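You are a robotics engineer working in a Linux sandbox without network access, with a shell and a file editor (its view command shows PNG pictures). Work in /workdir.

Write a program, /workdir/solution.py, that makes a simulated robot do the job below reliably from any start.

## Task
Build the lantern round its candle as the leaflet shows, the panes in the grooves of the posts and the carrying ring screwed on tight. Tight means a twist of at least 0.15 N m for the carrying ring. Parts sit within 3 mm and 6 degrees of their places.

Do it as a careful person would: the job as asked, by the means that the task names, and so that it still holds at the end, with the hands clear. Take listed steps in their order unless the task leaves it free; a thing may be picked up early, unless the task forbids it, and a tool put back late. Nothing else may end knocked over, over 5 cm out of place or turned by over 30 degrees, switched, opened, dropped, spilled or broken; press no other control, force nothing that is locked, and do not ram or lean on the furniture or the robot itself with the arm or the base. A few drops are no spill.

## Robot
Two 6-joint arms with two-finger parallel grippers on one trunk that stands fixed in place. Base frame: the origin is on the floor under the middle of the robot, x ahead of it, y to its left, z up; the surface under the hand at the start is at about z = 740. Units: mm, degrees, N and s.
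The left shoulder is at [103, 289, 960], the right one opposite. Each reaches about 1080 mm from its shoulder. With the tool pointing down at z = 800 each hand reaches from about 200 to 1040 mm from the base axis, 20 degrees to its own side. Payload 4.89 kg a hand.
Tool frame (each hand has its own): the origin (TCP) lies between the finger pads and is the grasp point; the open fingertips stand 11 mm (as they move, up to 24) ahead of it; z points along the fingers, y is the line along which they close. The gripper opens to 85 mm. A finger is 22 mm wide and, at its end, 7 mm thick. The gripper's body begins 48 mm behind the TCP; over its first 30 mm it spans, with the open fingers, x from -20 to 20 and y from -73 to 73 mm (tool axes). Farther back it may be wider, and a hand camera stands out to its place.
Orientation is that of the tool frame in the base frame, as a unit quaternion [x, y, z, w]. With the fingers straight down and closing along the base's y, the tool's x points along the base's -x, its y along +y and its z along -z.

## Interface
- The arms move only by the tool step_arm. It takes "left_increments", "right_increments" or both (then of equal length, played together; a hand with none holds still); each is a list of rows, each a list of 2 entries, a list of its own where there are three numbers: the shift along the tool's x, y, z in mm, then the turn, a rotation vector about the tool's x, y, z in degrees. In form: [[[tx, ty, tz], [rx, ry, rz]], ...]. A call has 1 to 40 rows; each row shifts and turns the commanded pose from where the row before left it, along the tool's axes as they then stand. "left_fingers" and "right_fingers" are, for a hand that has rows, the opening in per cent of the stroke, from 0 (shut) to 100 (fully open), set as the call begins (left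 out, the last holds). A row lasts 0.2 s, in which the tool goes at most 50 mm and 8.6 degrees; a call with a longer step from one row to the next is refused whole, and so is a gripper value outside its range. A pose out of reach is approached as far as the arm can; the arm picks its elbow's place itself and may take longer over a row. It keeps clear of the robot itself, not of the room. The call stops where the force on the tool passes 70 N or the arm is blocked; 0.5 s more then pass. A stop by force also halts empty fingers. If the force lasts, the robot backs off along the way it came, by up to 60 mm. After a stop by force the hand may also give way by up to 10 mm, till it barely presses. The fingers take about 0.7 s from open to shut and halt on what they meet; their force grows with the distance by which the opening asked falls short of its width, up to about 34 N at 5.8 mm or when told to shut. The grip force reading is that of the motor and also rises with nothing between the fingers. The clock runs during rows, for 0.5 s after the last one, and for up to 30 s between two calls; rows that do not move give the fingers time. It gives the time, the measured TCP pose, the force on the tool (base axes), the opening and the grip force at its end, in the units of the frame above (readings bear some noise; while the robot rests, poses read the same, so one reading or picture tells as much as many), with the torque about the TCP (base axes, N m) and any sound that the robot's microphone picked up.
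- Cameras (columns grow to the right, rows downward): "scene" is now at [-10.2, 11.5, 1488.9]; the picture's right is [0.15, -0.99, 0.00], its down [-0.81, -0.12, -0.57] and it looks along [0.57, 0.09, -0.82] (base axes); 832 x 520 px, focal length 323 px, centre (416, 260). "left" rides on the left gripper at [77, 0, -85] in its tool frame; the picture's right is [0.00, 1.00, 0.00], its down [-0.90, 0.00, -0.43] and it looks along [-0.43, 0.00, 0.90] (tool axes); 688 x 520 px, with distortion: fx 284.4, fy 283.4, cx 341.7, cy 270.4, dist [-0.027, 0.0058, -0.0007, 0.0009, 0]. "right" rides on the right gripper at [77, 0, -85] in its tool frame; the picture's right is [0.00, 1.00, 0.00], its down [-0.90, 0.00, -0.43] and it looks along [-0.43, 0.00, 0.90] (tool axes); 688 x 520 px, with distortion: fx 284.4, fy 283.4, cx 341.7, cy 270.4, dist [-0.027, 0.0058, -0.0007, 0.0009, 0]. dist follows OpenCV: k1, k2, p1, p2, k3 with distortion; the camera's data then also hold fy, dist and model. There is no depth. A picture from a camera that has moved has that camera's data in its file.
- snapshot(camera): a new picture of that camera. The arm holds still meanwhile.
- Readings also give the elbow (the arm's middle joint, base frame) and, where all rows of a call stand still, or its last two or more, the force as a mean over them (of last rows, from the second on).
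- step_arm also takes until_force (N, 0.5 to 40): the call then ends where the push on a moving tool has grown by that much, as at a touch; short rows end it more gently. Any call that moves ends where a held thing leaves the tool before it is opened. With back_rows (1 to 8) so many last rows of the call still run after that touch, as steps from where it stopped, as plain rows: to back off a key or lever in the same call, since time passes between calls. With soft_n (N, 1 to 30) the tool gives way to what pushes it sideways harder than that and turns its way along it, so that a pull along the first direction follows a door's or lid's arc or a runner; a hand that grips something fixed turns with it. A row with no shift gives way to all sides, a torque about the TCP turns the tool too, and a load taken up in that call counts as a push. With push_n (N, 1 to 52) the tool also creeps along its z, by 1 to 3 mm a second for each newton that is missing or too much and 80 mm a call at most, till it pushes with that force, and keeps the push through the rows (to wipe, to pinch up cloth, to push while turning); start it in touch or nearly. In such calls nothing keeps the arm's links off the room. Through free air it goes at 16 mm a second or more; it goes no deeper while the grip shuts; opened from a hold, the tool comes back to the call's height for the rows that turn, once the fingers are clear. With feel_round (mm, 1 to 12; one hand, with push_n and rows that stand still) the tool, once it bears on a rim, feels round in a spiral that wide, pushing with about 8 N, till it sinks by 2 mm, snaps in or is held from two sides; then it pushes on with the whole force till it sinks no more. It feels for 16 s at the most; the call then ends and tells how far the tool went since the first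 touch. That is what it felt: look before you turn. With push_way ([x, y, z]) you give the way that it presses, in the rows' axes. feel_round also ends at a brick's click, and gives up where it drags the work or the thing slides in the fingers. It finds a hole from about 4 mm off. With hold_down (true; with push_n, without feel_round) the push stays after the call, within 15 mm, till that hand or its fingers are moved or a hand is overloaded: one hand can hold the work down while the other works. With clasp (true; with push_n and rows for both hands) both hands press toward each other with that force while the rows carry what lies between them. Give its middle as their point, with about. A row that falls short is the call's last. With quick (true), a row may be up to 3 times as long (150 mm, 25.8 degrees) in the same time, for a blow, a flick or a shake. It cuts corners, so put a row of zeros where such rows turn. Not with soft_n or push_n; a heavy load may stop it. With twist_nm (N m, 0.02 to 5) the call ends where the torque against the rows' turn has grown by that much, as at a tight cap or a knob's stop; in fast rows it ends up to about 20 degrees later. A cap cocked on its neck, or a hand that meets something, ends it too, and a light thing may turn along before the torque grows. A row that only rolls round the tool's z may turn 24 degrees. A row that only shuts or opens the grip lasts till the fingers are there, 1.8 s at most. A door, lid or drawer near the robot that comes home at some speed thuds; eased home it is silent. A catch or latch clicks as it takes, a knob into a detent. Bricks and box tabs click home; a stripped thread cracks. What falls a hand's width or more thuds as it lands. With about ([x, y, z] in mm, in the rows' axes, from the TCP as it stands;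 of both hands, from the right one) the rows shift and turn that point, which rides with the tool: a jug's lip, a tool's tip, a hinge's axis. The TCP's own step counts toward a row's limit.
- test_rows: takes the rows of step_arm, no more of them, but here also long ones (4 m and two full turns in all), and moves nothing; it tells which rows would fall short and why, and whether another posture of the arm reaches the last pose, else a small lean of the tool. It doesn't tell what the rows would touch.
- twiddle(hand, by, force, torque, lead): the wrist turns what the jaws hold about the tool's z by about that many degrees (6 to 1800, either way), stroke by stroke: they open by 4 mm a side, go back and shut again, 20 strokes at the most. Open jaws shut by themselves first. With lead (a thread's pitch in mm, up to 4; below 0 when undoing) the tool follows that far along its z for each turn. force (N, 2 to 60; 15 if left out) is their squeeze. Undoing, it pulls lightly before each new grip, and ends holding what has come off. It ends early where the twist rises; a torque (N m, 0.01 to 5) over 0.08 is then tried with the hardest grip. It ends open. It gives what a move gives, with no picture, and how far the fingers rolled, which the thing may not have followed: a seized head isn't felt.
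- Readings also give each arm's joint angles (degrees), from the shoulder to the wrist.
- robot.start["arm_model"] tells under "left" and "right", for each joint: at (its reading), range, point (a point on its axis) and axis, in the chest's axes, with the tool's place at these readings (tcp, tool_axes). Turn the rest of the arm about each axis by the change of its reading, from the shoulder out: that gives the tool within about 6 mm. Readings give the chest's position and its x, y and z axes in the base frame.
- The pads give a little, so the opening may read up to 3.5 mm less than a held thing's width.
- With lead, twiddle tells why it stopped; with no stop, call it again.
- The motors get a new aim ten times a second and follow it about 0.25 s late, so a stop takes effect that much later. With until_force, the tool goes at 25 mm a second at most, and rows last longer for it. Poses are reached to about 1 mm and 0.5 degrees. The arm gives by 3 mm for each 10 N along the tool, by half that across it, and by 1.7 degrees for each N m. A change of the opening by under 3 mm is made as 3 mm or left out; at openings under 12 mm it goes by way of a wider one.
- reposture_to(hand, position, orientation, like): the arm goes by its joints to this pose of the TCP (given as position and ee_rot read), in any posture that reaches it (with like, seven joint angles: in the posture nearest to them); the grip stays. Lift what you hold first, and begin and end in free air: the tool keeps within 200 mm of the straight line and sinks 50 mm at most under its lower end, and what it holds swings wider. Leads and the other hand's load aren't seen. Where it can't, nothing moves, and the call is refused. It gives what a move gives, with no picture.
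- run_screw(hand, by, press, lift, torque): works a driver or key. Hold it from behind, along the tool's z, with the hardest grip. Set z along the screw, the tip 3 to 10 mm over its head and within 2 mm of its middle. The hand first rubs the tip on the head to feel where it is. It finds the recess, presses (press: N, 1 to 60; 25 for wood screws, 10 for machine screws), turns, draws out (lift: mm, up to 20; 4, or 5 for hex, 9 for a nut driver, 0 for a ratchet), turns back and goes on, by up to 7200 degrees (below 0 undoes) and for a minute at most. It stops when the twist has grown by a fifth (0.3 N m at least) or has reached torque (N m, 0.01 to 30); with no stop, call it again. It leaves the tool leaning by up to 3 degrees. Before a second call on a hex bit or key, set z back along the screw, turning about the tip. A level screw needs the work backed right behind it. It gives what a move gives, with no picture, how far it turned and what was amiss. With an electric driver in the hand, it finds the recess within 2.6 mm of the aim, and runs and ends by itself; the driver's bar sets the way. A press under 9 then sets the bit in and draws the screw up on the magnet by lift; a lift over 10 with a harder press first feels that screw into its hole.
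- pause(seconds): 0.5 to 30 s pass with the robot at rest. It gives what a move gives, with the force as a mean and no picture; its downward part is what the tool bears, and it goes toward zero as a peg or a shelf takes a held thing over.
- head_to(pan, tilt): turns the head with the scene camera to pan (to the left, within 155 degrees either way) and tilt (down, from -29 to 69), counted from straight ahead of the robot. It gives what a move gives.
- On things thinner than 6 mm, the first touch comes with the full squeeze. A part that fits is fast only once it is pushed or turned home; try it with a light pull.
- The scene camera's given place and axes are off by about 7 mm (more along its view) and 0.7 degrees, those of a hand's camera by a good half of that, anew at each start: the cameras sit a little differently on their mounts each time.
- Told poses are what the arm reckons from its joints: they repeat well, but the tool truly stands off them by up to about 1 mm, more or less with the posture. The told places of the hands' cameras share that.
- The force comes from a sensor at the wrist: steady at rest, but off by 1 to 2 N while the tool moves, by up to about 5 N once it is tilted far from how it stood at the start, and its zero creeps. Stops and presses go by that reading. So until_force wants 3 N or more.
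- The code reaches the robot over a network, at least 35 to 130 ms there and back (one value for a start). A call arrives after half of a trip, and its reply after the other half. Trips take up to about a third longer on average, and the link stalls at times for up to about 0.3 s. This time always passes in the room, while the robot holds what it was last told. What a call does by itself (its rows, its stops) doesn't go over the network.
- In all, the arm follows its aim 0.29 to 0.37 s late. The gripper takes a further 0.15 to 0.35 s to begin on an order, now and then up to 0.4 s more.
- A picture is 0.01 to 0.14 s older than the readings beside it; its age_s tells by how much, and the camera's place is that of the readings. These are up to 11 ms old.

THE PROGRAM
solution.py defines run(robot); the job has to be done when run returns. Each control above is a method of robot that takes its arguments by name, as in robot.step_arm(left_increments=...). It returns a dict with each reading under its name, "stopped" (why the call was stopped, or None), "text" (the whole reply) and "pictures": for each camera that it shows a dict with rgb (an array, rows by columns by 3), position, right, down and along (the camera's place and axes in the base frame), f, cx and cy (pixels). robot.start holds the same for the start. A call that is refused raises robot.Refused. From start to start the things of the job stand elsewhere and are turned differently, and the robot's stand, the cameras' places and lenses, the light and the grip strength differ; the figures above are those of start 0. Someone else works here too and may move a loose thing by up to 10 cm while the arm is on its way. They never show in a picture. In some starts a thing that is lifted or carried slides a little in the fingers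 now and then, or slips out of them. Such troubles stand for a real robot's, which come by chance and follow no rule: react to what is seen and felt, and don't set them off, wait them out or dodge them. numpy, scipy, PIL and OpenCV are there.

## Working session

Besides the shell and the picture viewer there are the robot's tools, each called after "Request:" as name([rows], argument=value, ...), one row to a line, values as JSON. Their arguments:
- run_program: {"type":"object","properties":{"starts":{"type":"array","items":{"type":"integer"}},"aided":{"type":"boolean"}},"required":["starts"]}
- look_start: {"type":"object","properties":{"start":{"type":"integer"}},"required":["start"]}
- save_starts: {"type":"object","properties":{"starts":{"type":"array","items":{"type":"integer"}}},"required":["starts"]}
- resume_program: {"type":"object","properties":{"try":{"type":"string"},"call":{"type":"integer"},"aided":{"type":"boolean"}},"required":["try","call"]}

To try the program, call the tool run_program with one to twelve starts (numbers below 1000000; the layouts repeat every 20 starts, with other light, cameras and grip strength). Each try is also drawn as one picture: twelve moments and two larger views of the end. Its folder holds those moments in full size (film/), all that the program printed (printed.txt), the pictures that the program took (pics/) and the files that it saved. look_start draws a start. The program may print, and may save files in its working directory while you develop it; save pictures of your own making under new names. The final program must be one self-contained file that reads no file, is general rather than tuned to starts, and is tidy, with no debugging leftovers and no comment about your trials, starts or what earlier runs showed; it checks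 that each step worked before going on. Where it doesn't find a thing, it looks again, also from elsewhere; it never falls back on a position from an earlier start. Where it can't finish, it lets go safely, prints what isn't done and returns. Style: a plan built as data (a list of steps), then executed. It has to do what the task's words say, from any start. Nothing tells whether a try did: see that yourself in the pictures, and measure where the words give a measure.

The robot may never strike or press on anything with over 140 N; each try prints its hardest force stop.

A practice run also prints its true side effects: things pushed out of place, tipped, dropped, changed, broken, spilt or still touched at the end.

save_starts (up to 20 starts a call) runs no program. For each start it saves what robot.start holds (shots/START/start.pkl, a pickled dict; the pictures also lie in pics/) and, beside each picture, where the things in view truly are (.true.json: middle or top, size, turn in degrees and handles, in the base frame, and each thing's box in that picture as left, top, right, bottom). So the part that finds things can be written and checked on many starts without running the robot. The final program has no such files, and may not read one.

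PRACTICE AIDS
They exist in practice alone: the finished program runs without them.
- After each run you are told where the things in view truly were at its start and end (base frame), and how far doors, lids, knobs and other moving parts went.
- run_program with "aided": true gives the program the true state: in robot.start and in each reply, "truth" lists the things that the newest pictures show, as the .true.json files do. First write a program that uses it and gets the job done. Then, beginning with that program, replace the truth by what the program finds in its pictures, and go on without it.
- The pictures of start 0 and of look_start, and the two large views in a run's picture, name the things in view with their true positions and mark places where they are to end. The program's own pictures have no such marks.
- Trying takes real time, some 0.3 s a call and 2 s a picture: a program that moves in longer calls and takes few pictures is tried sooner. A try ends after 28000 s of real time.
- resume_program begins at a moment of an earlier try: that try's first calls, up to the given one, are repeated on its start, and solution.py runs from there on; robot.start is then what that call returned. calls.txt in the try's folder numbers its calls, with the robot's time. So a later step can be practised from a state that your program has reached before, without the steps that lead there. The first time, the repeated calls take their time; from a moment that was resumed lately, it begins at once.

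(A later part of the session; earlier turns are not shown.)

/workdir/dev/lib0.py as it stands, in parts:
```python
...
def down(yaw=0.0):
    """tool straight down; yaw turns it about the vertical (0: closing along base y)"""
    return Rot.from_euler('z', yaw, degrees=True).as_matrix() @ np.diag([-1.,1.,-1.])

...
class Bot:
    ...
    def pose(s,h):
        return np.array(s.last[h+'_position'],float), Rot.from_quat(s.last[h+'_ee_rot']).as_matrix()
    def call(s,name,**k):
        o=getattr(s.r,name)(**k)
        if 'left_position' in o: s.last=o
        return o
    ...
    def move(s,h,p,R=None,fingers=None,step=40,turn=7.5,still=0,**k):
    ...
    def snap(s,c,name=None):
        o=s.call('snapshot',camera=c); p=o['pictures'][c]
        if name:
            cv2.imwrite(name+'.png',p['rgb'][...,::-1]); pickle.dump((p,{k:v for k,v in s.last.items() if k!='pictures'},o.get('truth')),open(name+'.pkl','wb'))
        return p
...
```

View /workdir/tmp/a.png

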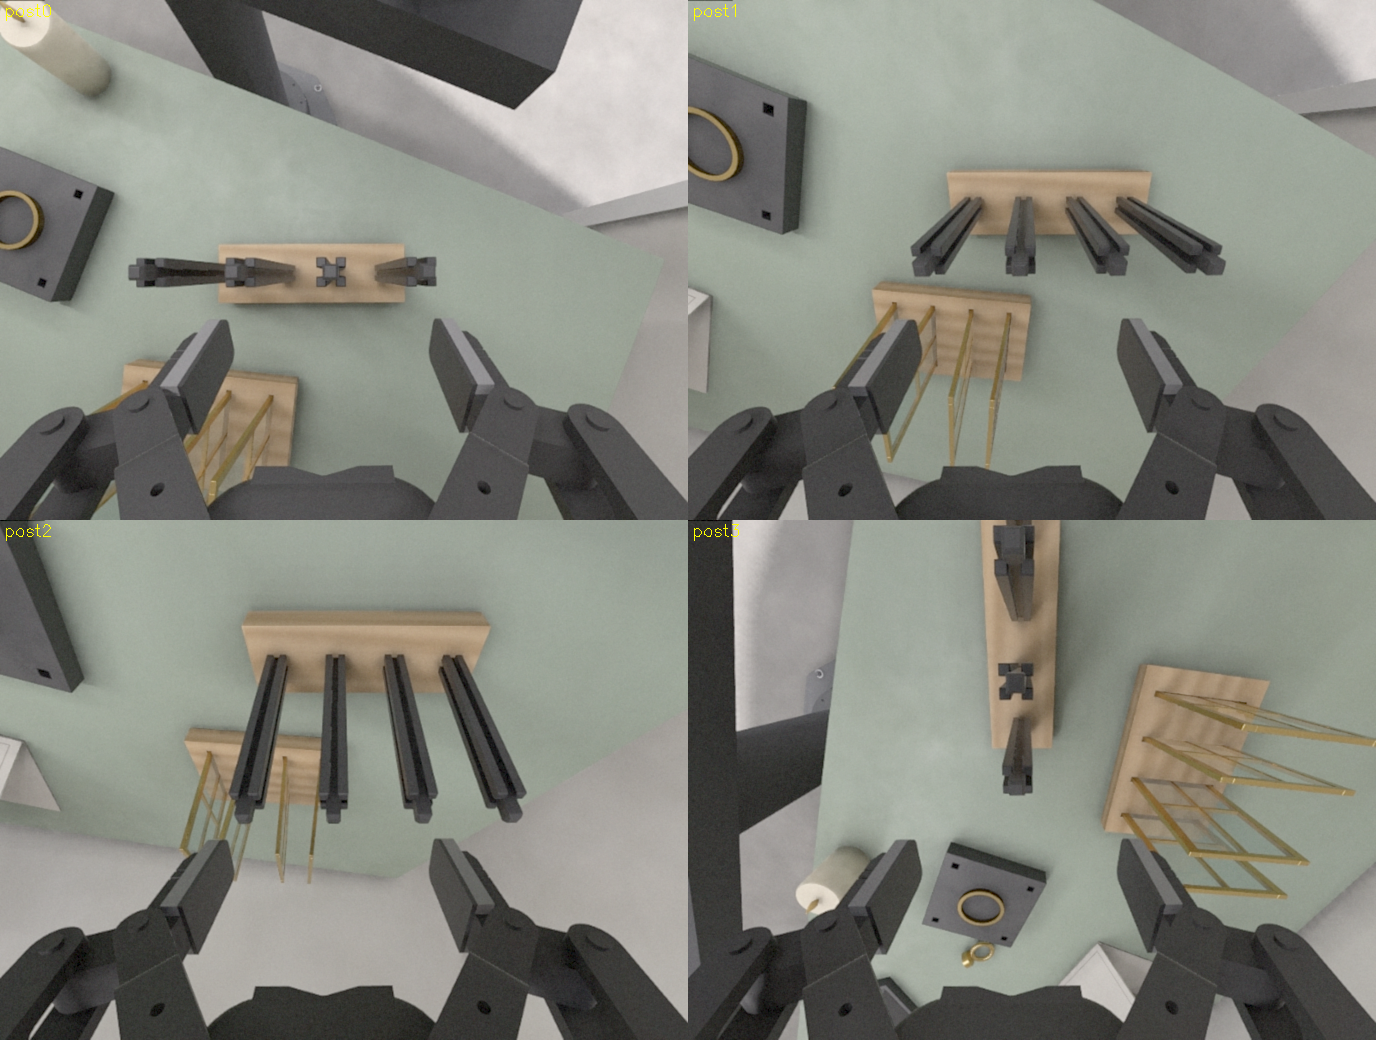

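View /workdir/tmp/b.png

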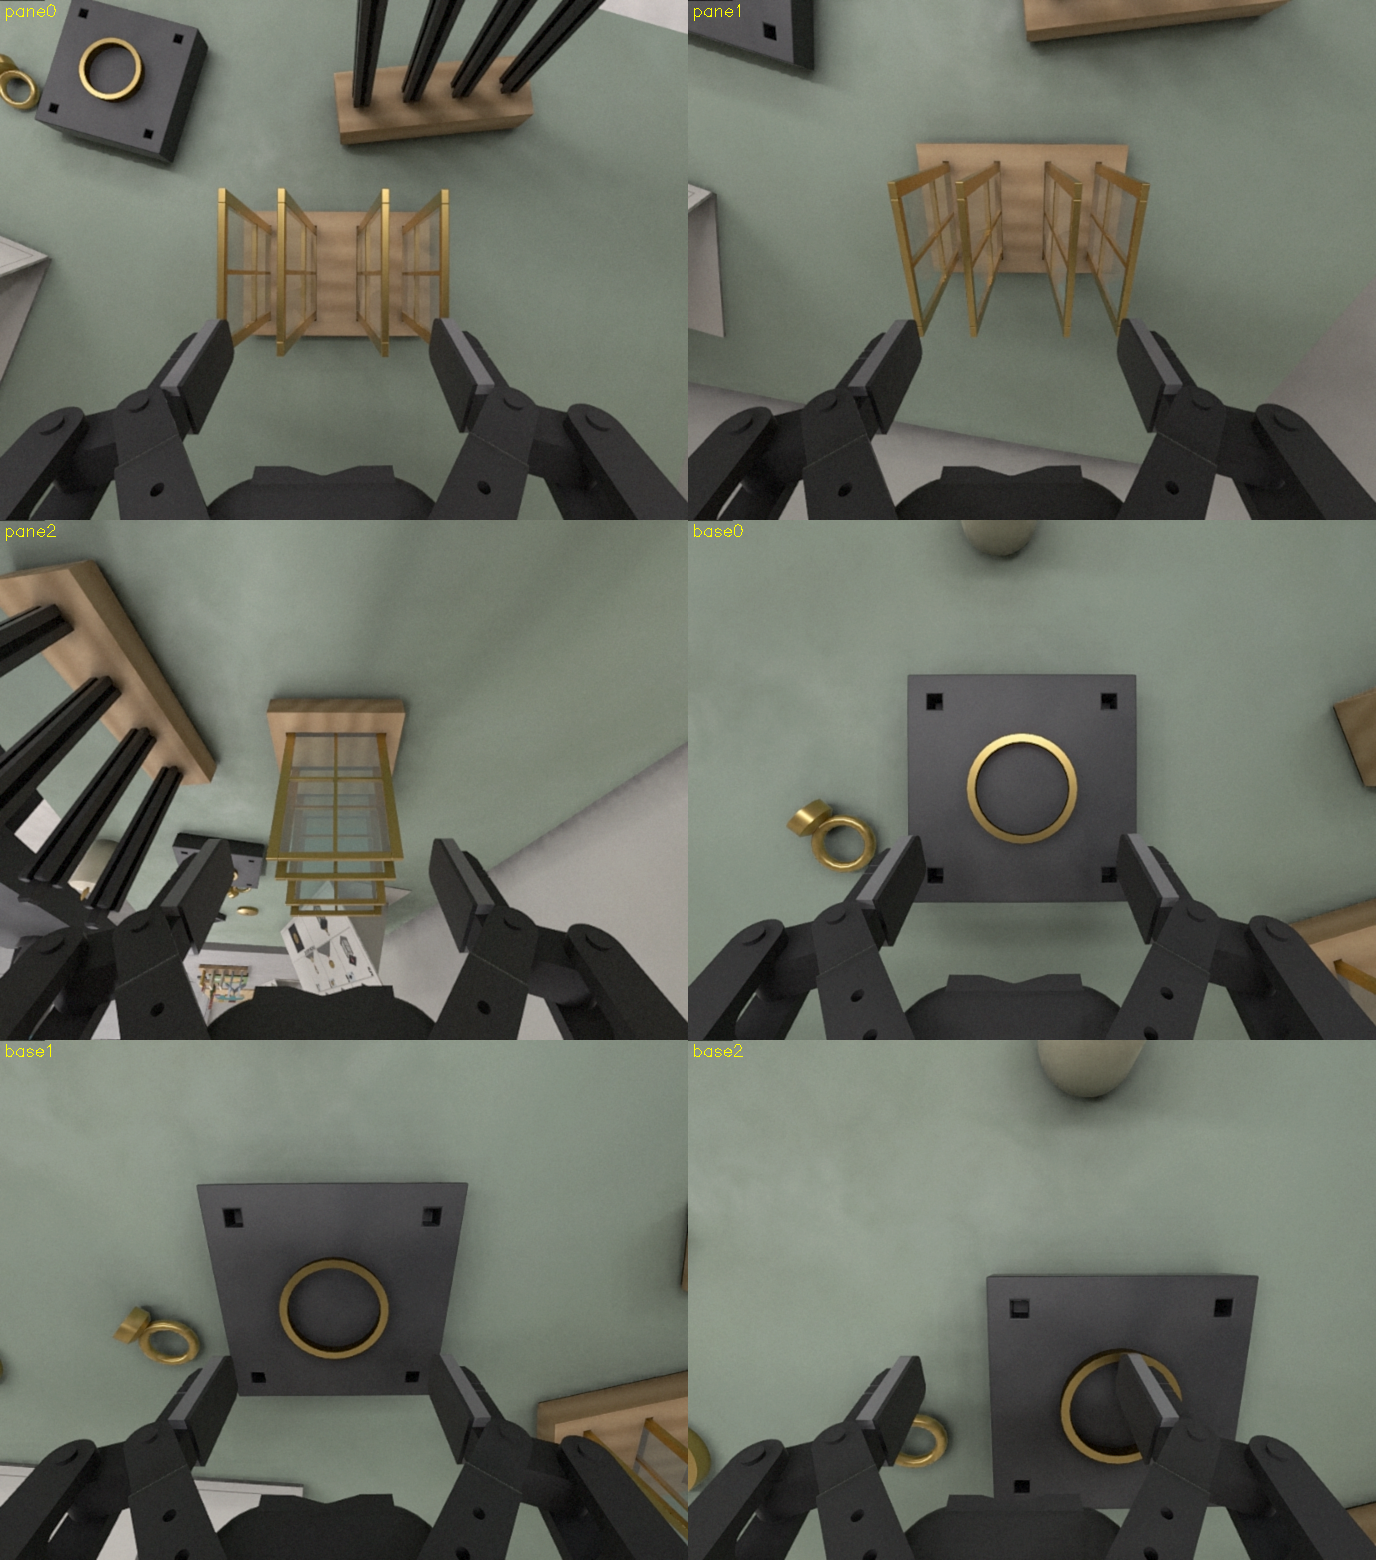

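View /workdir/tmp/c.png

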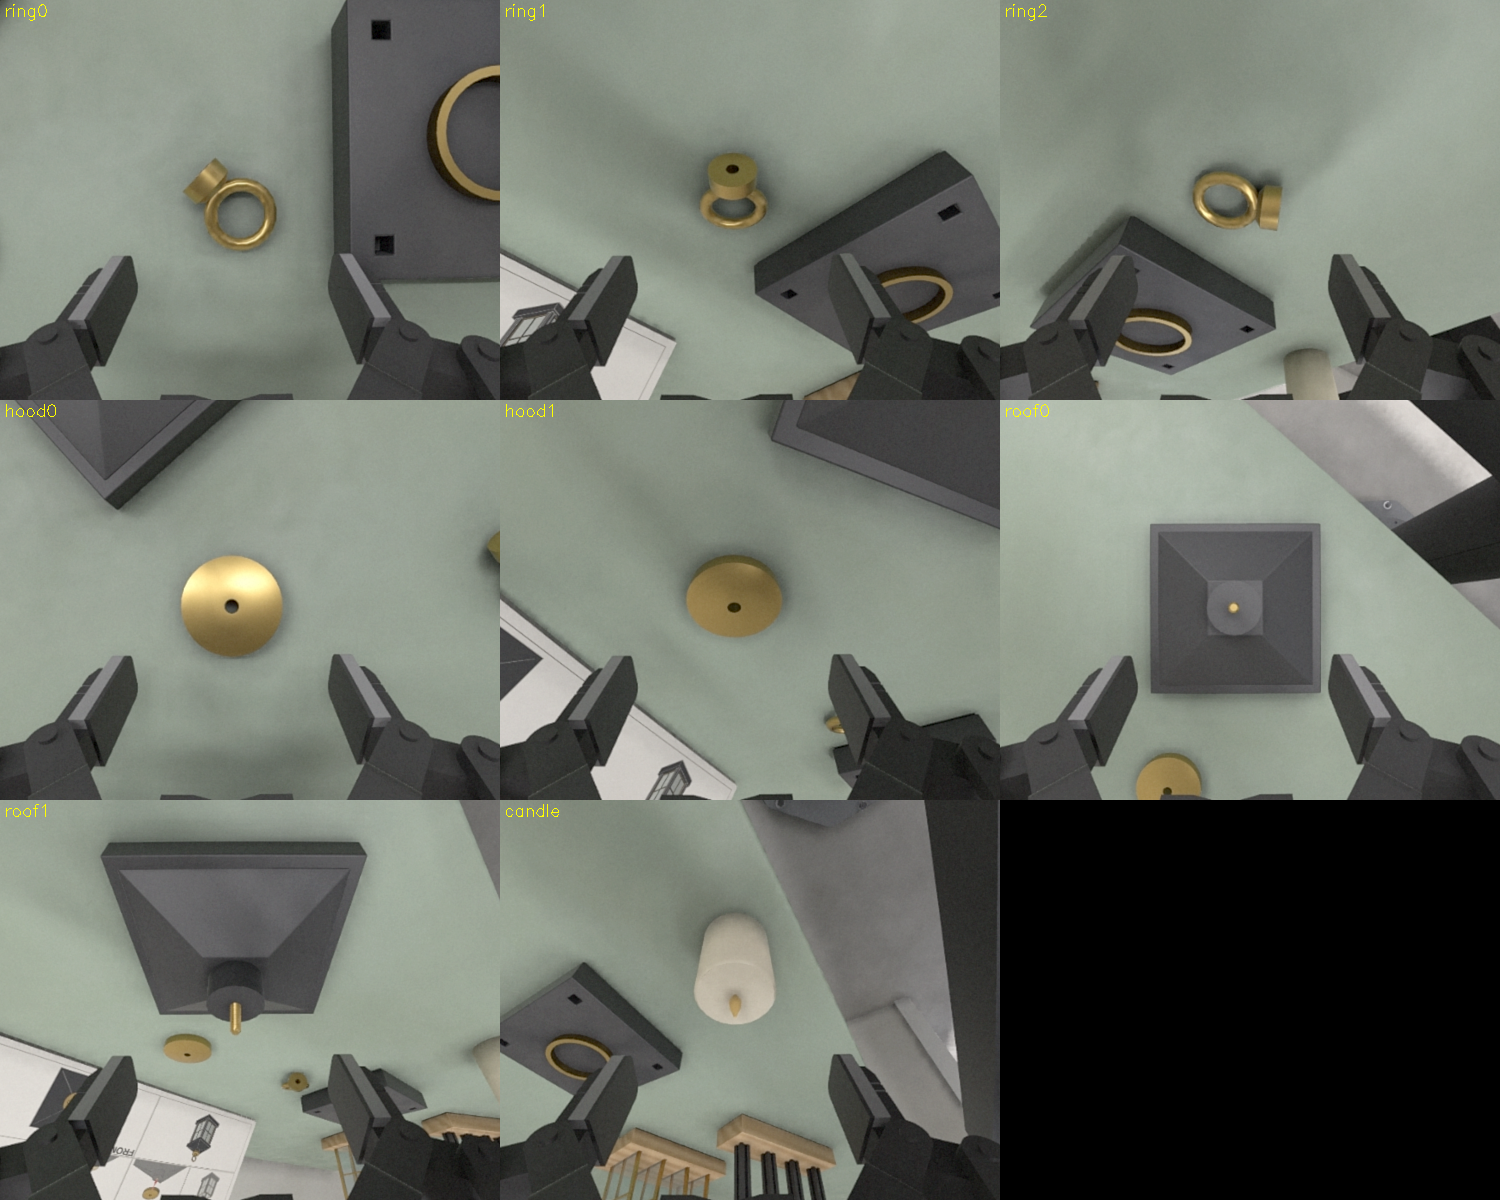

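```bash
cd /workdir; python3 -c "
import cv2,numpy as np
R='runs/003_start0/'
def c(n,x,y,w=60,s=8,g=0.5):
    im=cv2.imread(R+n+'.png')[y-w//2:y+w//2,x-w//2:x+w//2]
    im=(255*(im/255.)**g).astype(np.uint8)
    return cv2.resize(im,(480,480),interpolation=cv2.INTER_CUBIC)
cv2.imwrite('tmp/a.png',np.vstack([np.hstack([c('post0',331,271),c('post2',334,280),c('post2',336,145)]),np.hstack([c('base2',332,268,40),c('base0',247,181,40),c('roof1',335,270,100)]),np.hstack([c('ring0',330,265,120,g=.8),c('ring1',333,250,100,g=.8),c('pane2',335,290,160,g=.8)])]))
"
cat > dev/e3.py <<'EOF'
def run(robot):
    b=Bot(robot)
    h='left'
    Z=[[0,0,0],[0,0,0]]
    def rep(tag,p,R):
        q,Q=b.pose(h); print(tag,b.last['time_s'],(q-p).round(2),Rot.from_matrix(R.T@Q).as_rotvec(degrees=True).round(2),b.last[h+'_wrist_force'])
    for p,yaw in [([450,400,1000],0),([500,100,1000],-40),([650,300,980],50)]:
        p=np.array(p,float); R=down(yaw)
        b.move(h,p,R); rep('move',p,R)
        b.call('step_arm',left_increments=[Z]); rep('zero',p,R)
        b.call('pause',seconds=1); rep('pause',p,R)
        b.move(h,p,R); rep('corr',p,R)
        b.move(h,p,R); rep('corr',p,R)
        b.move(h,p,R); rep('corr',p,R)
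        for i in range(4):
            b.call('step_arm',left_increments=[[[0.3,0,0],[0,0,0]]]); rep('x+.3',p,R)
        for i in range(3):
            b.call('step_arm',left_increments=[[[0,0,10],[0,0,0]]]); rep('z+10',p,R)
        for i in range(3):
            b.call('step_arm',left_increments=[[[0,0,-10],[0,0,0]]]); rep('z-10',p,R)
    for f in (60,30,20,10,5,0,100):
        o=b.call('step_arm',left_increments=[Z],left_fingers=f); print(f,o['time_s'],o['left_opening'],o['left_grip_force'])
        if f in (30,0): b.snap(h,f'f{f}')
    print(b.call('test_rows',left_increments=[[[0,0,100],[0,0,0]],[[-800,0,0],[0,0,0]]]))
EOF
cat dev/lib0.py dev/e3.py > solution.py
```

```text
(no output)
```

View /workdir/tmp/a.png

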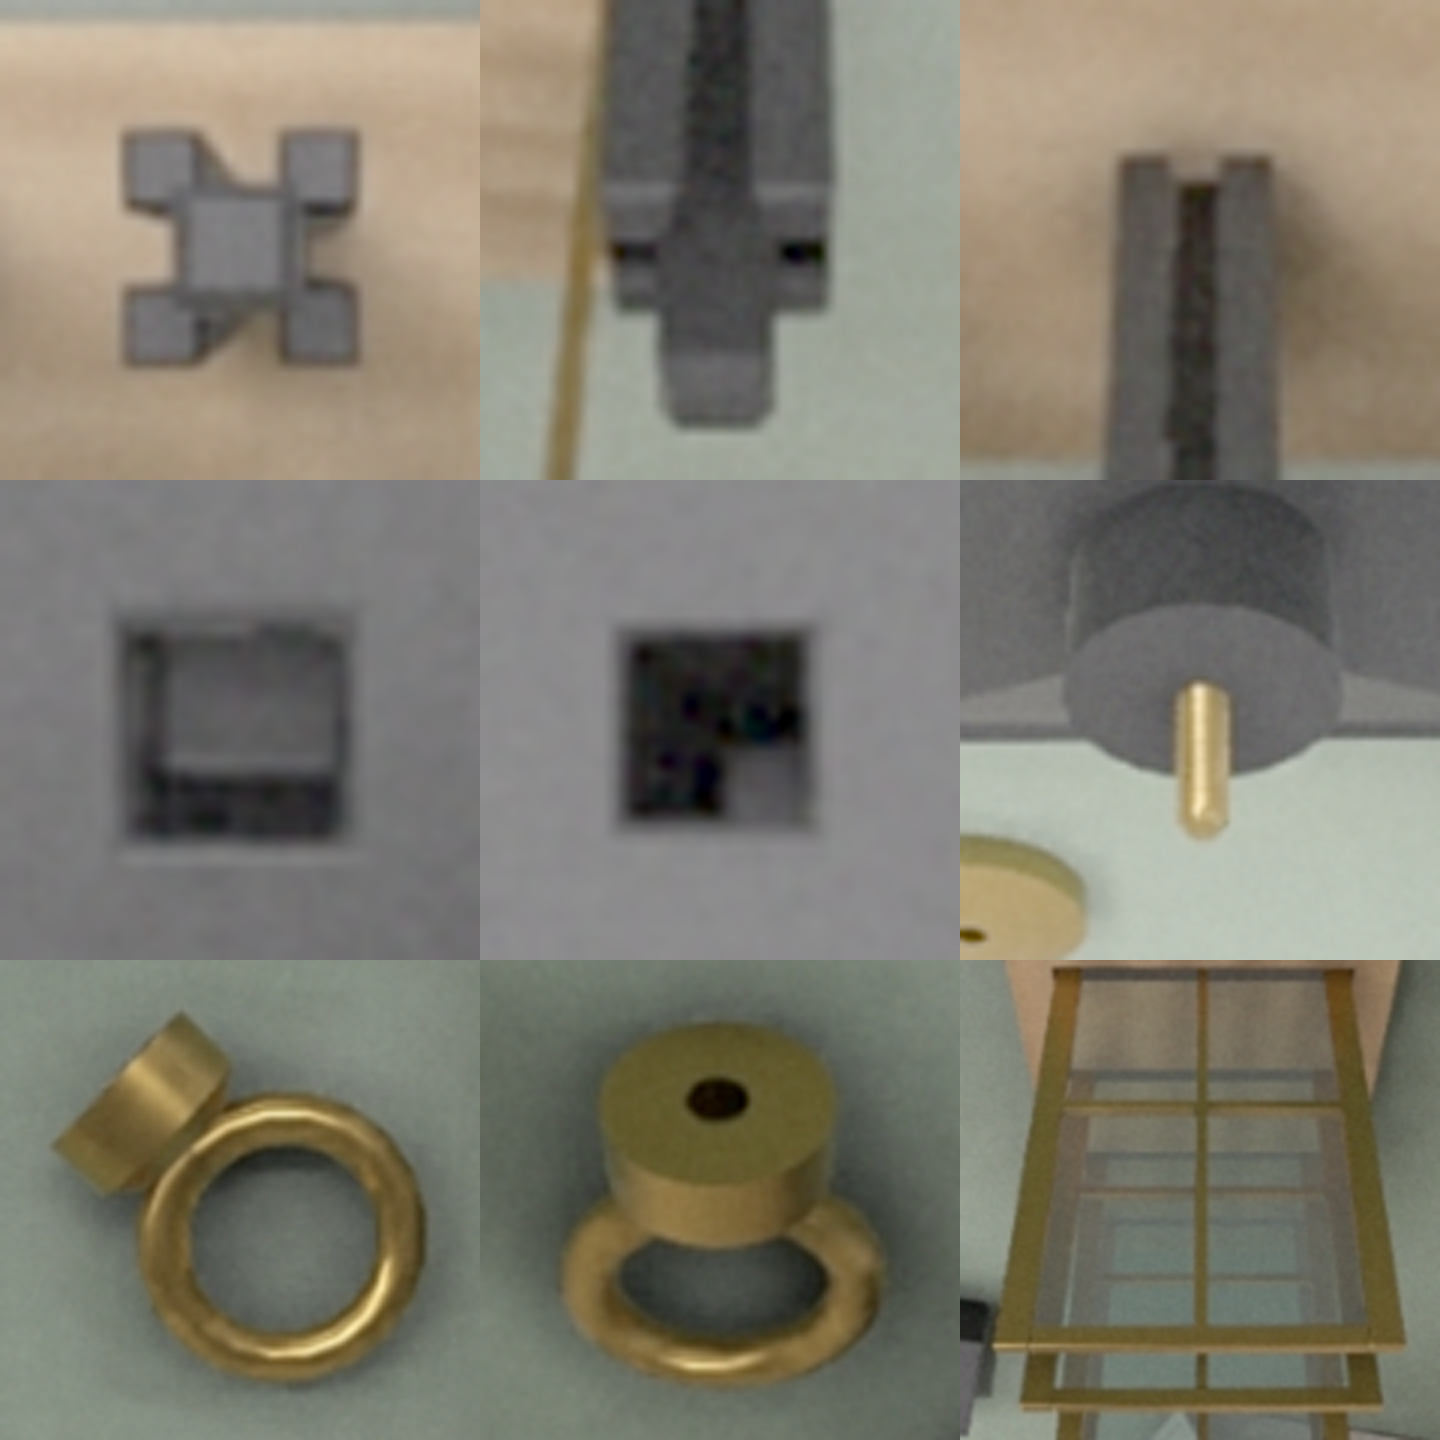

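Request:
run_program(starts=[0])

```text
start 0: the program ran to its end; ended at 63 s after 58 calls; force stops 0; side effects: none; picture: runs/004_start0/film.png
truly, at the start (base frame, mm): battery candle middle [310.0, 84.0, 784.0], turned -82.0 degrees; corner post middle [399.0, 474.0, 838.0], turned -68.0 degrees; corner post middle [417.0, 430.0, 838.0], turned -68.0 degrees; corner post middle [435.0, 385.0, 838.0], turned -68.0 degrees; corner post middle [453.0, 341.0, 838.0], turned -68.0 degrees; framed pane middle [604.0, 425.0, 818.0], turned 16.0 degrees; framed pane middle [614.0, 388.0, 818.0], turned 16.0 degrees; framed pane middle [628.0, 340.0, 818.0], turned 16.0 degrees; framed pane middle [638.0, 304.0, 818.0], turned 16.0 degrees; lantern roof middle [396.0, -238.0, 778.0], turned 132.0 degrees; vent hood middle [541.0, -181.0, 745.0], turned -30.0 degrees; carrying ring middle [522.0, -19.0, 748.0], turned 136.0 degrees; pane holder middle [621.0, 364.0, 752.0], turned -74.0 degrees; post holder middle [426.0, 408.0, 754.0], turned -68.0 degrees; leaflet middle [760.0, -153.0, 873.0], turned -96.0 degrees; lantern base middle [490.0, 100.0, 757.0], turned -90.0 degrees
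truly, at the end (base frame, mm): battery candle middle [310.0, 84.0, 784.0], turned -82.0 degrees; corner post middle [399.0, 474.0, 838.0], turned -68.0 degrees; corner post middle [417.0, 430.0, 838.0], turned -68.0 degrees; corner post middle [435.0, 385.0, 838.0], turned -68.0 degrees; corner post middle [453.0, 341.0, 838.0], turned -68.0 degrees; framed pane middle [604.0, 425.0, 818.0], turned 16.0 degrees; framed pane middle [614.0, 388.0, 818.0], turned 16.0 degrees; framed pane middle [628.0, 340.0, 818.0], turned 16.0 degrees; framed pane middle [638.0, 304.0, 818.0], turned 16.0 degrees; lantern roof middle [396.0, -238.0, 778.0], turned 132.0 degrees; vent hood middle [541.0, -181.0, 745.0], turned -30.0 degrees; carrying ring middle [522.0, -19.0, 748.0], turned 136.0 degrees; pane holder middle [621.0, 364.0, 752.0], turned -74.0 degrees; post holder middle [426.0, 408.0, 754.0], turned -68.0 degrees; lantern base middle [490.0, 100.0, 757.0], turned -90.0 degrees; leaflet middle [760.0, -153.0, 873.0], turned -96.0 degrees
]
zero 19.6 [0.5 0.2 0.2] [-0.03  0.25 -0.12] [0.0, 0.3, 0.3]
pause 21.2 [0.5 0.2 0.1] [-0.03  0.25 -0.12] [-0.4, 0.5, 0.3]
corr 22.2 [-0.5  0.   0.1] [-0.03  0.25 -0.12] [0.3, 0.4, 0.2]
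corr 23.1 [0.4 0.3 0.2] [-0.05 -0.47  0.39] [0.2, 0.5, 0.3]
corr 24.1 [0.5 0.4 0.2] [ 0.28 -0.23 -0.12] [0.2, 0.3, 0.5]
x+.3 25.0 [-0.5  0.   0.3] [ 0.28 -0.23 -0.12] [0.5, 0.2, 0.2]
x+.3 25.9 [-0.5  0.1  0.3] [ 0.28 -0.23 -0.12] [0.2, 0.1, 0.1]
x+.3 26.9 [-0.5  0.1  0.3] [ 0.39 -0.26 -0.12] [0.0, 0.3, 0.4]
x+.3 27.8 [-0.5  0.1  0.3] [ 0.39 -0.26 -0.12] [0.0, 0.2, 0.0]
z+10 28.8 [ -0.8   0.2 -10.1] [ 0.39 -0.26 -0.12] [0.3, 0.2, 0.4]
z+10 29.7 [ -1.    0.1 -20.2] [ 0.39 -0.26 -0.12] [0.4, 0.3, 0.4]
z+10 30.6 [ -1.1   0.3 -30. ] [ 0.39 -0.26 -0.12] [0.2, 0.0, 0.4]
z-10 31.6 [ -0.9  -0.1 -20.5] [ 0.04  0.11 -0.12] [0.1, -0.1, -0.1]
z-10 32.5 [-1.1  0.  -9.9] [ 0.04  0.11 -0.12] [0.2, -0.1, -0.4]
z-10 33.5 [-0.9  0.  -0.4] [ 0.04  0.11 -0.12] [0.0, -0.2, 0.1]
move 36.6 [0.1 0.4 0.5] [-0.2   0.16 -0.05] [0.0, 0.4, -0.2]
zero 37.5 [-0.1  0.2  0.4] [-0.26  0.01 -0.05] [0.2, 0.1, -0.2]
pause 39.2 [-0.1  0.2  0.4] [-0.26  0.01 -0.05] [0.1, -0.3, -0.3]
corr 40.1 [-0.1  0.6 -0.6] [ 0.36  0.04 -0.05] [-0.3, 0.1, 0.2]
corr 41.1 [ 0.1 -0.6  0.6] [ 0.36  0.04 -0.05] [-0.3, -0.1, 0.2]
corr 42.0 [ 0.   0.3 -0.3] [-0.26  0.01 -0.05] [0.1, -0.3, 0.2]
x+.3 43.0 [-0.1  0.3 -0.4] [-0.26  0.01 -0.05] [0.0, -0.6, 0.3]
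x+.3 43.9 [-0.1  0.3 -0.4] [-0.26  0.01 -0.05] [0.0, -0.5, 0.3]
x+.3 44.8 [-1.2 -0.7 -0.4] [-0.26  0.01 -0.05] [-0.1, -0.3, 0.4]
x+.3 45.8 [-1.1 -0.7 -0.4] [-0.26  0.01 -0.05] [0.0, -0.3, 0.5]
z+10 46.7 [-0.6 -0.8 -9.9] [-0.26  0.01 -0.05] [0.2, -0.1, 0.5]
z+10 47.6 [ -0.7  -0.8 -20.1] [-0.41  0.06 -0.05] [-0.3, 0.2, 0.9]
z+10 48.6 [ -1.1  -0.8 -30.5] [-0.26  0.01 -0.05] [-0.3, -0.1, 0.3]
z-10 49.5 [ -1.1  -1.  -19.8] [-0.26  0.01 -0.05] [-0.5, 0.0, 0.0]
z-10 50.5 [ -1.2  -1.1 -10.3] [-0.26  0.01 -0.05] [-0.2, 0.1, -0.3]
z-10 51.4 [-1.2 -1.2 -0.2] [-0.26  0.01 -0.05] [-0.1, -0.1, 0.1]
60 53.0 51.1 0.1
30 54.5 25.4 0.1
20 56.0 17.2 0.1
10 57.4 9.0 0.2
5 59.1 3.9 0.0
0 60.7 0.0 27.8
100 62.8 85.0 0.0
{'stopped': None, 'text': 'left hand would fall short: row 2 (row 2: joint 3 at its end (1 is at the shoulder); short by 345.0 mm and 0.0 degrees; no clear posture reaches the last pose from here)', 'left hand would fall short': 'row 2 (row 2: joint 3 at its end (1 is at the shoulder); short by 345.0 mm and 0.0 degrees; no clear posture reaches the last pose from here)', 'pictures': {}}
```

```bash
cd /workdir; cat > dev/geo.py <<'EOF'
import numpy as np, cv2, pickle
from scipy.spatial.transform import Rotation as Rot
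from scipy.optimize import least_squares
from scipy.ndimage import map_coordinates
def load(n):
    p,last,truth=pickle.load(open(n+'.pkl','rb')); return p
def campose(p,d):
    R=np.array([p['right'],p['down'],p['along']]).T
    U,_,V=np.linalg.svd(R); R=U@V
    return p['position']+R@d[:3], R@Rot.from_rotvec(d[3:6],degrees=True).as_matrix()
def proj(p,d,X):
    c,R=campose(p,d); Y=(X-c)@R
    x=Y[...,0]/Y[...,2]; y=Y[...,1]/Y[...,2]
    k1,k2,p1,p2,k3=p.get('dist',np.zeros(5)); r=x*x+y*y; g=1+r*(k1+r*(k2+r*k3))
    return np.stack([p['f']*(x*g+2*p1*x*y+p2*(r+2*x*x))+p['cx'],p.get('fy',p['f'])*(y*g+p1*(r+2*y*y)+2*p2*x*y)+p['cy']],-1)
def ray(p,d,uv):
    c,R=campose(p,d)
    K=np.array([[p['f'],0,p['cx']],[0,p.get('fy',p['f']),p['cy']],[0,0,1]])
    q=cv2.undistortPoints(np.array(uv,float).reshape(-1,1,2),K,p.get('dist',np.zeros(5))).reshape(-1,2)
    return c,np.c_[q,np.ones(len(q))]@R.T
def onplane(p,d,uv,z):
    c,r=ray(p,d,uv); return c+r*((z-c[2])/r[:,2])[:,None]
def seg(a,b,n=12,m=0.08):
    a=np.array(a,float);b=np.array(b,float); t=np.linspace(m,1-m,n)[:,None]
    return a+t*(b-a),np.tile((b-a)/np.linalg.norm(b-a),(n,1))
def square(c,h,z,n=12,m=0.08):
    P=[np.array([c[0]+h*a,c[1]+h*b,z]) for a,b in [(1,1),(-1,1),(-1,-1),(1,-1)]]
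    return [seg(P[i],P[(i+1)%4],n,m) for i in range(4)]
def circle(c,r,z,n=40):
    a=np.arange(n)*2*np.pi/n
    return [(np.c_[c[0]+r*np.cos(a),c[1]+r*np.sin(a),np.full(n,z)],np.c_[-np.sin(a),np.cos(a),0*a])]
def cat(L): return np.vstack([l[0] for l in L]),np.vstack([l[1] for l in L])
def edges(p,d,X,T,w):
    u=proj(p,d,X); t=proj(p,d,X+0.1*T)-u; t/=np.linalg.norm(t,axis=1)[:,None]; n=np.c_[-t[:,1],t[:,0]]
    s=np.arange(-w-1,w+1.01,0.25)
    if 'lin' not in p: p['lin']=cv2.GaussianBlur(p['rgb'].astype(np.float32),(0,0),0.6)
    g=0
    for k in (-1,0,1):
        q=u[:,None]+s[None,:,None]*n[:,None]+k*t[:,None]
        g=g+np.stack([map_coordinates(p['lin'][...,c],[q[...,1],q[...,0]],order=1,mode='nearest') for c in range(3)],-1)/3
    D=np.linalg.norm(g[:,8:]-g[:,:-8],axis=-1); s=s[4:-4]
    i=np.clip(D.argmax(1),1,len(s)-2); k=np.arange(len(u))
    a,b,c=D[k,i-1],D[k,i],D[k,i+1]
    off=s[i]+0.25*np.clip(0.5*(a-c)/(a-2*b+c-1e-9),-1,1)
    H,W=p['rgb'].shape[:2]
    ok=(b>12)&(u[:,0]>8)&(u[:,0]<W-8)&(u[:,1]>8)&(u[:,1]<H-8)&(np.abs(off)<w-.3)
    return u+off[:,None]*n,n,ok
def draw(p,d,X,s=2,g=0.7,im=None,col=(0,0,255)):
    if im is None:
        im=cv2.resize((255*(p['rgb'][...,::-1]/255.)**g).astype(np.uint8),None,fx=s,fy=s,interpolation=cv2.INTER_CUBIC)
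    for u in (proj(p,d,X)+.5)*s-.5:
        if abs(u).max()<1e4: cv2.circle(im,(int(round(u[0])),int(round(u[1]))),1,col,-1)
    return im
EOF
cat > tmp/t1.py <<'EOF'
import sys; sys.path.insert(0,'dev')
from geo import *
R='runs/003_start0/'
V=[load(R+n) for n in ['base0','base1','base2','ring0','ring1','ring2','candle']]
def model(q):
    x,y,yaw,z,h,s,sh,zr,ro,ri=q
    L=square((0,0),h,z,20)
    for a in(-1,1):
        for b in(-1,1): L+=square((a*s,b*s),sh,z,3,0.3)
    L+=circle((0,0),ro,zr)+circle((0,0),ri,zr)
    X,T=cat(L); M=Rot.from_euler('z',yaw,degrees=True).as_matrix()
    return X@M.T+[x,y,0],T@M.T
q0=np.array([490,100,0,765,66,50,4.6,773,31.5,27, 4,0,0,0,0,0.])
q=q0.copy()
for w in (10,8,5,4,3,2,2):
    X,T=model(q[:10]); E=[edges(p,q[10:],X,T,w) for p in V]
    def res(q):
        X,T=model(q[:10])
        return np.concatenate([((proj(p,q[10:],X)-e[0])*e[1]).sum(1)[e[2]] for p,e in zip(V,E)]+[(q-q0)*(0.05 if w<5 else 1)*np.r_[.5,.5,1,1,3,3,30,1,10,10,.3,.3,.3,3,3,3]])
    s=least_squares(res,q,loss='cauchy',f_scale=max(.3,w/6)); q=s.x
    print(w,q.round(2),np.median(abs(s.fun)).round(3))
cv2.imwrite('tmp/a.png',np.vstack([np.hstack([draw(V[i+j],q[10:],model(q[:10])[0])[100:800,300:1100] for i in (0,1)]) for j in (0,4)]))
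for p,e in zip(V,E):
    r=((proj(p,q[10:],X)-e[0])*e[1]).sum(1)[e[2]]; print(len(r),np.median(abs(r)))
EOF
python3 tmp/t1.py
```

```text
10 [ 4.9053e+02  1.0056e+02  1.0000e-02  7.6692e+02  6.5840e+01  5.0010e+01
  4.5800e+00  7.7401e+02  2.9850e+01  2.5930e+01  3.4400e+00  1.2400e+00
 -3.3100e+00 -1.9000e-01  4.7000e-01  3.0000e-01] 0.426
8 [ 4.9057e+02  1.0044e+02  3.0000e-02  7.6695e+02  6.5750e+01  4.9980e+01
  4.5500e+00  7.7366e+02  2.6190e+01  2.6030e+01  3.2600e+00  1.5600e+00
 -3.2000e+00 -1.1000e-01  4.9000e-01  3.0000e-01] 0.426
5 [ 4.9055e+02  1.0036e+02 -2.0000e-02  7.6715e+02  6.5750e+01  5.0000e+01
  4.5400e+00  7.7441e+02  2.5800e+01  2.5790e+01  3.1200e+00  1.2400e+00
 -3.4500e+00 -2.0000e-01  5.2000e-01  3.6000e-01] 0.25
4 [ 4.9054e+02  1.0037e+02 -4.0000e-02  7.6719e+02  6.5740e+01  5.0010e+01
  4.5200e+00  7.7449e+02  2.5790e+01  2.5790e+01  3.1600e+00  1.2100e+00
 -3.5200e+00 -2.1000e-01  5.1000e-01  3.7000e-01] 0.22
3 [ 4.9051e+02  1.0044e+02 -5.0000e-02  7.6719e+02  6.5740e+01  5.0030e+01
  4.5200e+00  7.7455e+02  2.5780e+01  2.5780e+01  3.2800e+00  1.1000e+00
 -3.6000e+00 -2.2000e-01  4.9000e-01  3.8000e-01] 0.195
2 [ 4.9055e+02  1.0043e+02 -6.0000e-02  7.6719e+02  6.5730e+01  5.0040e+01
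  4.5300e+00  7.7457e+02  2.5770e+01  2.5770e+01  3.3000e+00  1.2000e+00
 -3.5900e+00 -2.0000e-01  4.8000e-01  3.8000e-01] 0.179
2 [ 4.9054e+02  1.0043e+02 -6.0000e-02  7.6719e+02  6.5730e+01  5.0040e+01
  4.5300e+00  7.7457e+02  2.5770e+01  2.5770e+01  3.3000e+00  1.1700e+00
 -3.5900e+00 -2.1000e-01  4.8000e-01  3.9000e-01] 0.183
200 0.15598675295305203
201 0.17896511712953
147 0.31995484005804753
149 0.10760267872055929
153 0.15504147848450678
145 0.2053012060829377
155 0.2947722120308038
```

View /workdir/tmp/a.png

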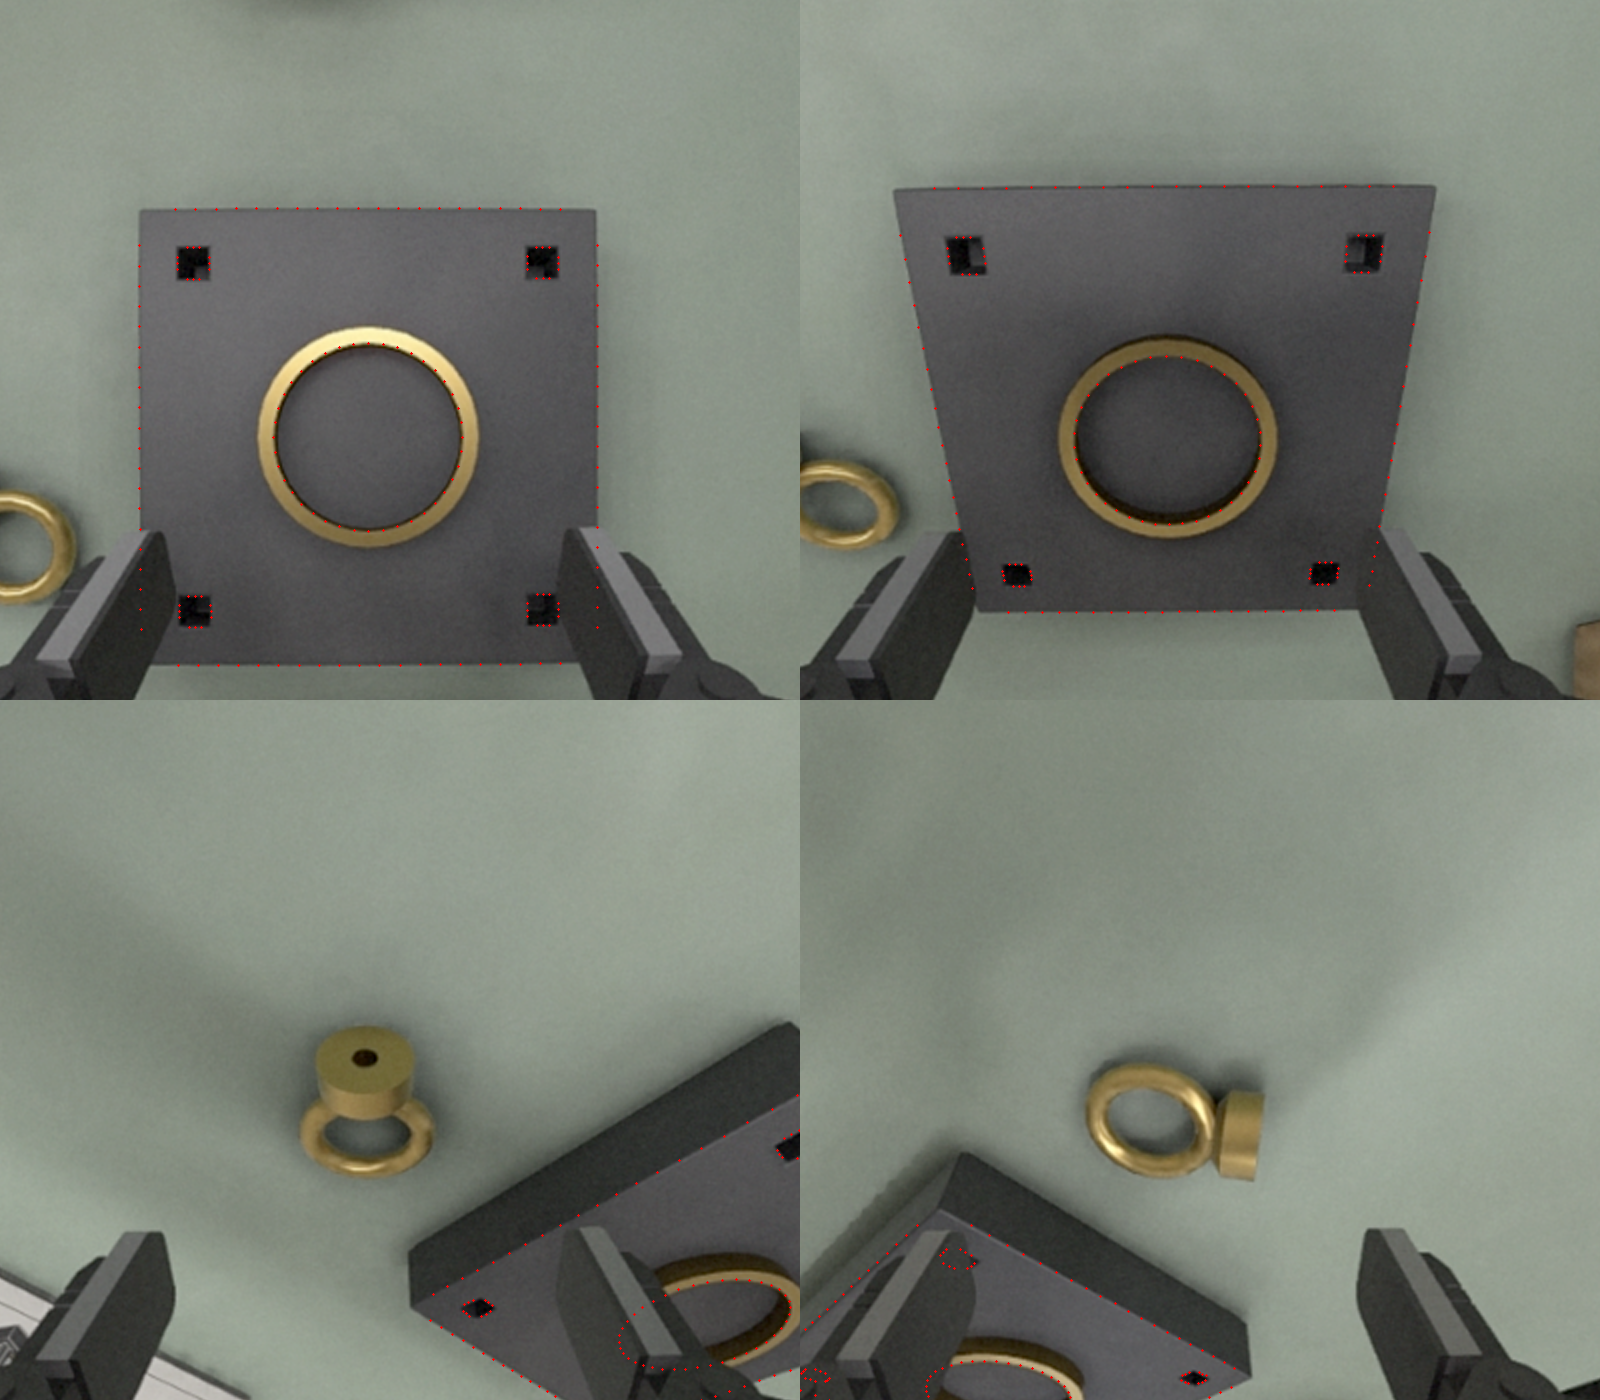

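```bash
cd /workdir; cat > dev/lib1.py <<'EOF'
import numpy as np, cv2, time, pickle
from scipy.spatial.transform import Rotation as Rot
np.set_printoptions(suppress=True,precision=2,linewidth=200)
UP=np.array([0,0,1.])
def rz(a): return Rot.from_euler('z', a, degrees=True).as_matrix()
def down(yaw=0.0): return rz(yaw) @ np.diag([-1.,1.,-1.])
def rv(v): return Rot.from_rotvec(np.asarray(v,float), degrees=True).as_matrix()
def lg(R): return Rot.from_matrix(R).as_rotvec(degrees=True)
Z=[[0,0,0],[0,0,0]]
class Bot:
    def __init__(s, robot):
        s.r=robot; s.last=robot.start; s.truth=robot.start.get('truth')
        if 'left_position' not in s.last: s.call('pause',seconds=0.5)
        s.L=Arm(s,'left'); s.R=Arm(s,'right')
    def call(s,name,**k):
        o=getattr(s.r,name)(**k)
        if 'left_position' in o: s.last=o
        if o.get('truth'): s.truth=o['truth']
        return o
    def snap(s,c,name=None):
        o=s.call('snapshot',camera=c); p=o['pictures'][c]
        if name:
            cv2.imwrite(name+'.png',p['rgb'][...,::-1]); pickle.dump((p,{k:v for k,v in s.last.items() if k!='pictures'},o.get('truth')),open(name+'.pkl','wb'))
        return p
    def T(s,name): return [t for t in s.truth if t['name']==name]
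    def show(s,name):
        for t in s.T(name): print('   T',t['name'],t['centre'],t['yaw'],t['tilt'],t['foot_top_z'])
STD=('position','ee_rot','wrist_force','moment','opening','grip_force','joint angles','elbow')
class Arm:
    def __init__(s,b,h): s.b=b; s.h=h; s.sync()
    def get(s,k): return s.b.last[s.h+'_'+k]
    def pose(s): return np.array(s.get('position'),float), Rot.from_quat(s.get('ee_rot')).as_matrix()
    def sync(s): s.p,s.R=s.pose()
    def rep(s,tag):
        o=s.b.last; p,R=s.pose()
        extra={k:v for k,v in o.items() if not any(k.endswith(x) for x in STD) and k not in('text','pictures','truth','time_s','chest position','chest axes','head pan, tilt') and 'joints allow' not in k and v is not None}
        print(f"{tag:10s} t={o['time_s']} p={p} e={p-s.p} r={lg(s.R.T@R)} F={s.get('wrist_force')} M={s.get('moment')} o={s.get('opening')} g={s.get('grip_force')}",extra or '')
    def rows(s,p1,R1,step=40,turn=7.5):
        w=lg(s.R.T@R1)
        n=int(max(1,np.ceil(np.linalg.norm(p1-s.p)/step),np.ceil(np.linalg.norm(w)/turn)))
        out=[];R=s.R
        for i in range(n):
            out.append([(R.T@(p1-s.p)/n).tolist(),(w/n).tolist()]); R=R@rv(w/n)
        s.p,s.R=p1,R1
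        return out
    def play(s,rows,fingers=None,**k):
        while rows:
            a={s.h+'_increments':rows[:40]}; rows=rows[40:]
            if fingers is not None: a[s.h+'_fingers']=fingers
            o=s.b.call('step_arm',**a,**k)
            if o['stopped']: break
        return o
    def go(s,p=None,R=None,fingers=None,step=40,turn=7.5,still=0,**k):
        p=s.p if p is None else np.array(p,float)
        o=s.play(s.rows(p,s.R if R is None else R,step,turn)+[Z]*still,fingers,**k)
        if o['stopped']: s.rep('STOP'); s.sync()
        return o
    def by(s,d,**k): return s.go(s.p+np.array(d,float),**k)
    def grip(s,mm): return s.play([Z],fingers=mm/85*100)
    def look(s,target,dist,yaw=0,pitch=0,**k):
        R=down(yaw)@rv([0,25.5-pitch,0])
        a=R@np.array([-0.43,0,0.903]); c=np.array(target)-dist*a
        return s.go(c-R@np.array([77,0,-85.]),R,**k)
    def snap(s,name=None): return s.b.snap(s.h,name)
EOF
cat > dev/e4.py <<'EOF'
def run(robot):
    b=Bot(robot); L,R=b.L,b.R
    R.go([310,84,900],down(45)); R.go([310,84,803]); R.rep('pre'); R.grip(0); R.rep('grip'); R.snap('c0')
    R.by([0,0,70],still=3); R.rep('lift'); R.go([490,100,850]); R.snap('c1'); R.rep('over')
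    R.by([0,0,-30],until_force=5,step=3); R.rep('down'); R.grip(70); R.rep('open'); R.snap('c2'); b.show('battery candle')
    R.by([0,0,100]); R.go([490+150,100-130,950],down(0)); R.look([490,100,800],220,yaw=90,pitch=50)
    c=np.array([426.1,407.6]); u=np.array([np.cos(np.radians(-68)),np.sin(np.radians(-68))])
    for i,(k,s) in enumerate([(72,(50,-50)),(24,(-50,-50)),(-24,(50,50)),(-72,(-50,50))]):
        P=c+k*u
        L.go([*P,980],down(-68),fingers=40); L.go([*P,885]); L.rep('pre'); L.grip(0); L.rep('grip'); 
        L.by([0,0,20],step=5,still=3); L.rep('lift')
        if i==0: L.snap('p0')
        L.go([*P,1070]); L.go([490+s[0],100+s[1],1070],down(-90)); L.go([490+s[0],100+s[1],900]); L.rep('over')
        if i==0: L.snap('p1'); R.snap('p1r')
        for j in range(3):
            o=L.go([490+s[0],100+s[1],880],until_force=5,step=2); L.rep('down')
            if L.pose()[0][2]<884: break
        R.snap(f'p2r{i}'); b.show('corner post')
        L.grip(34); L.rep('open'); L.go([*L.p[:2],1000])
    R.snap('p3r'); b.show('corner post'); b.show('lantern base')
    L.look([490,100,900],170,yaw=-90,pitch=0); L.snap('p4')
EOF
cat dev/lib1.py dev/e4.py > solution.py
```

```text
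(no output)
```

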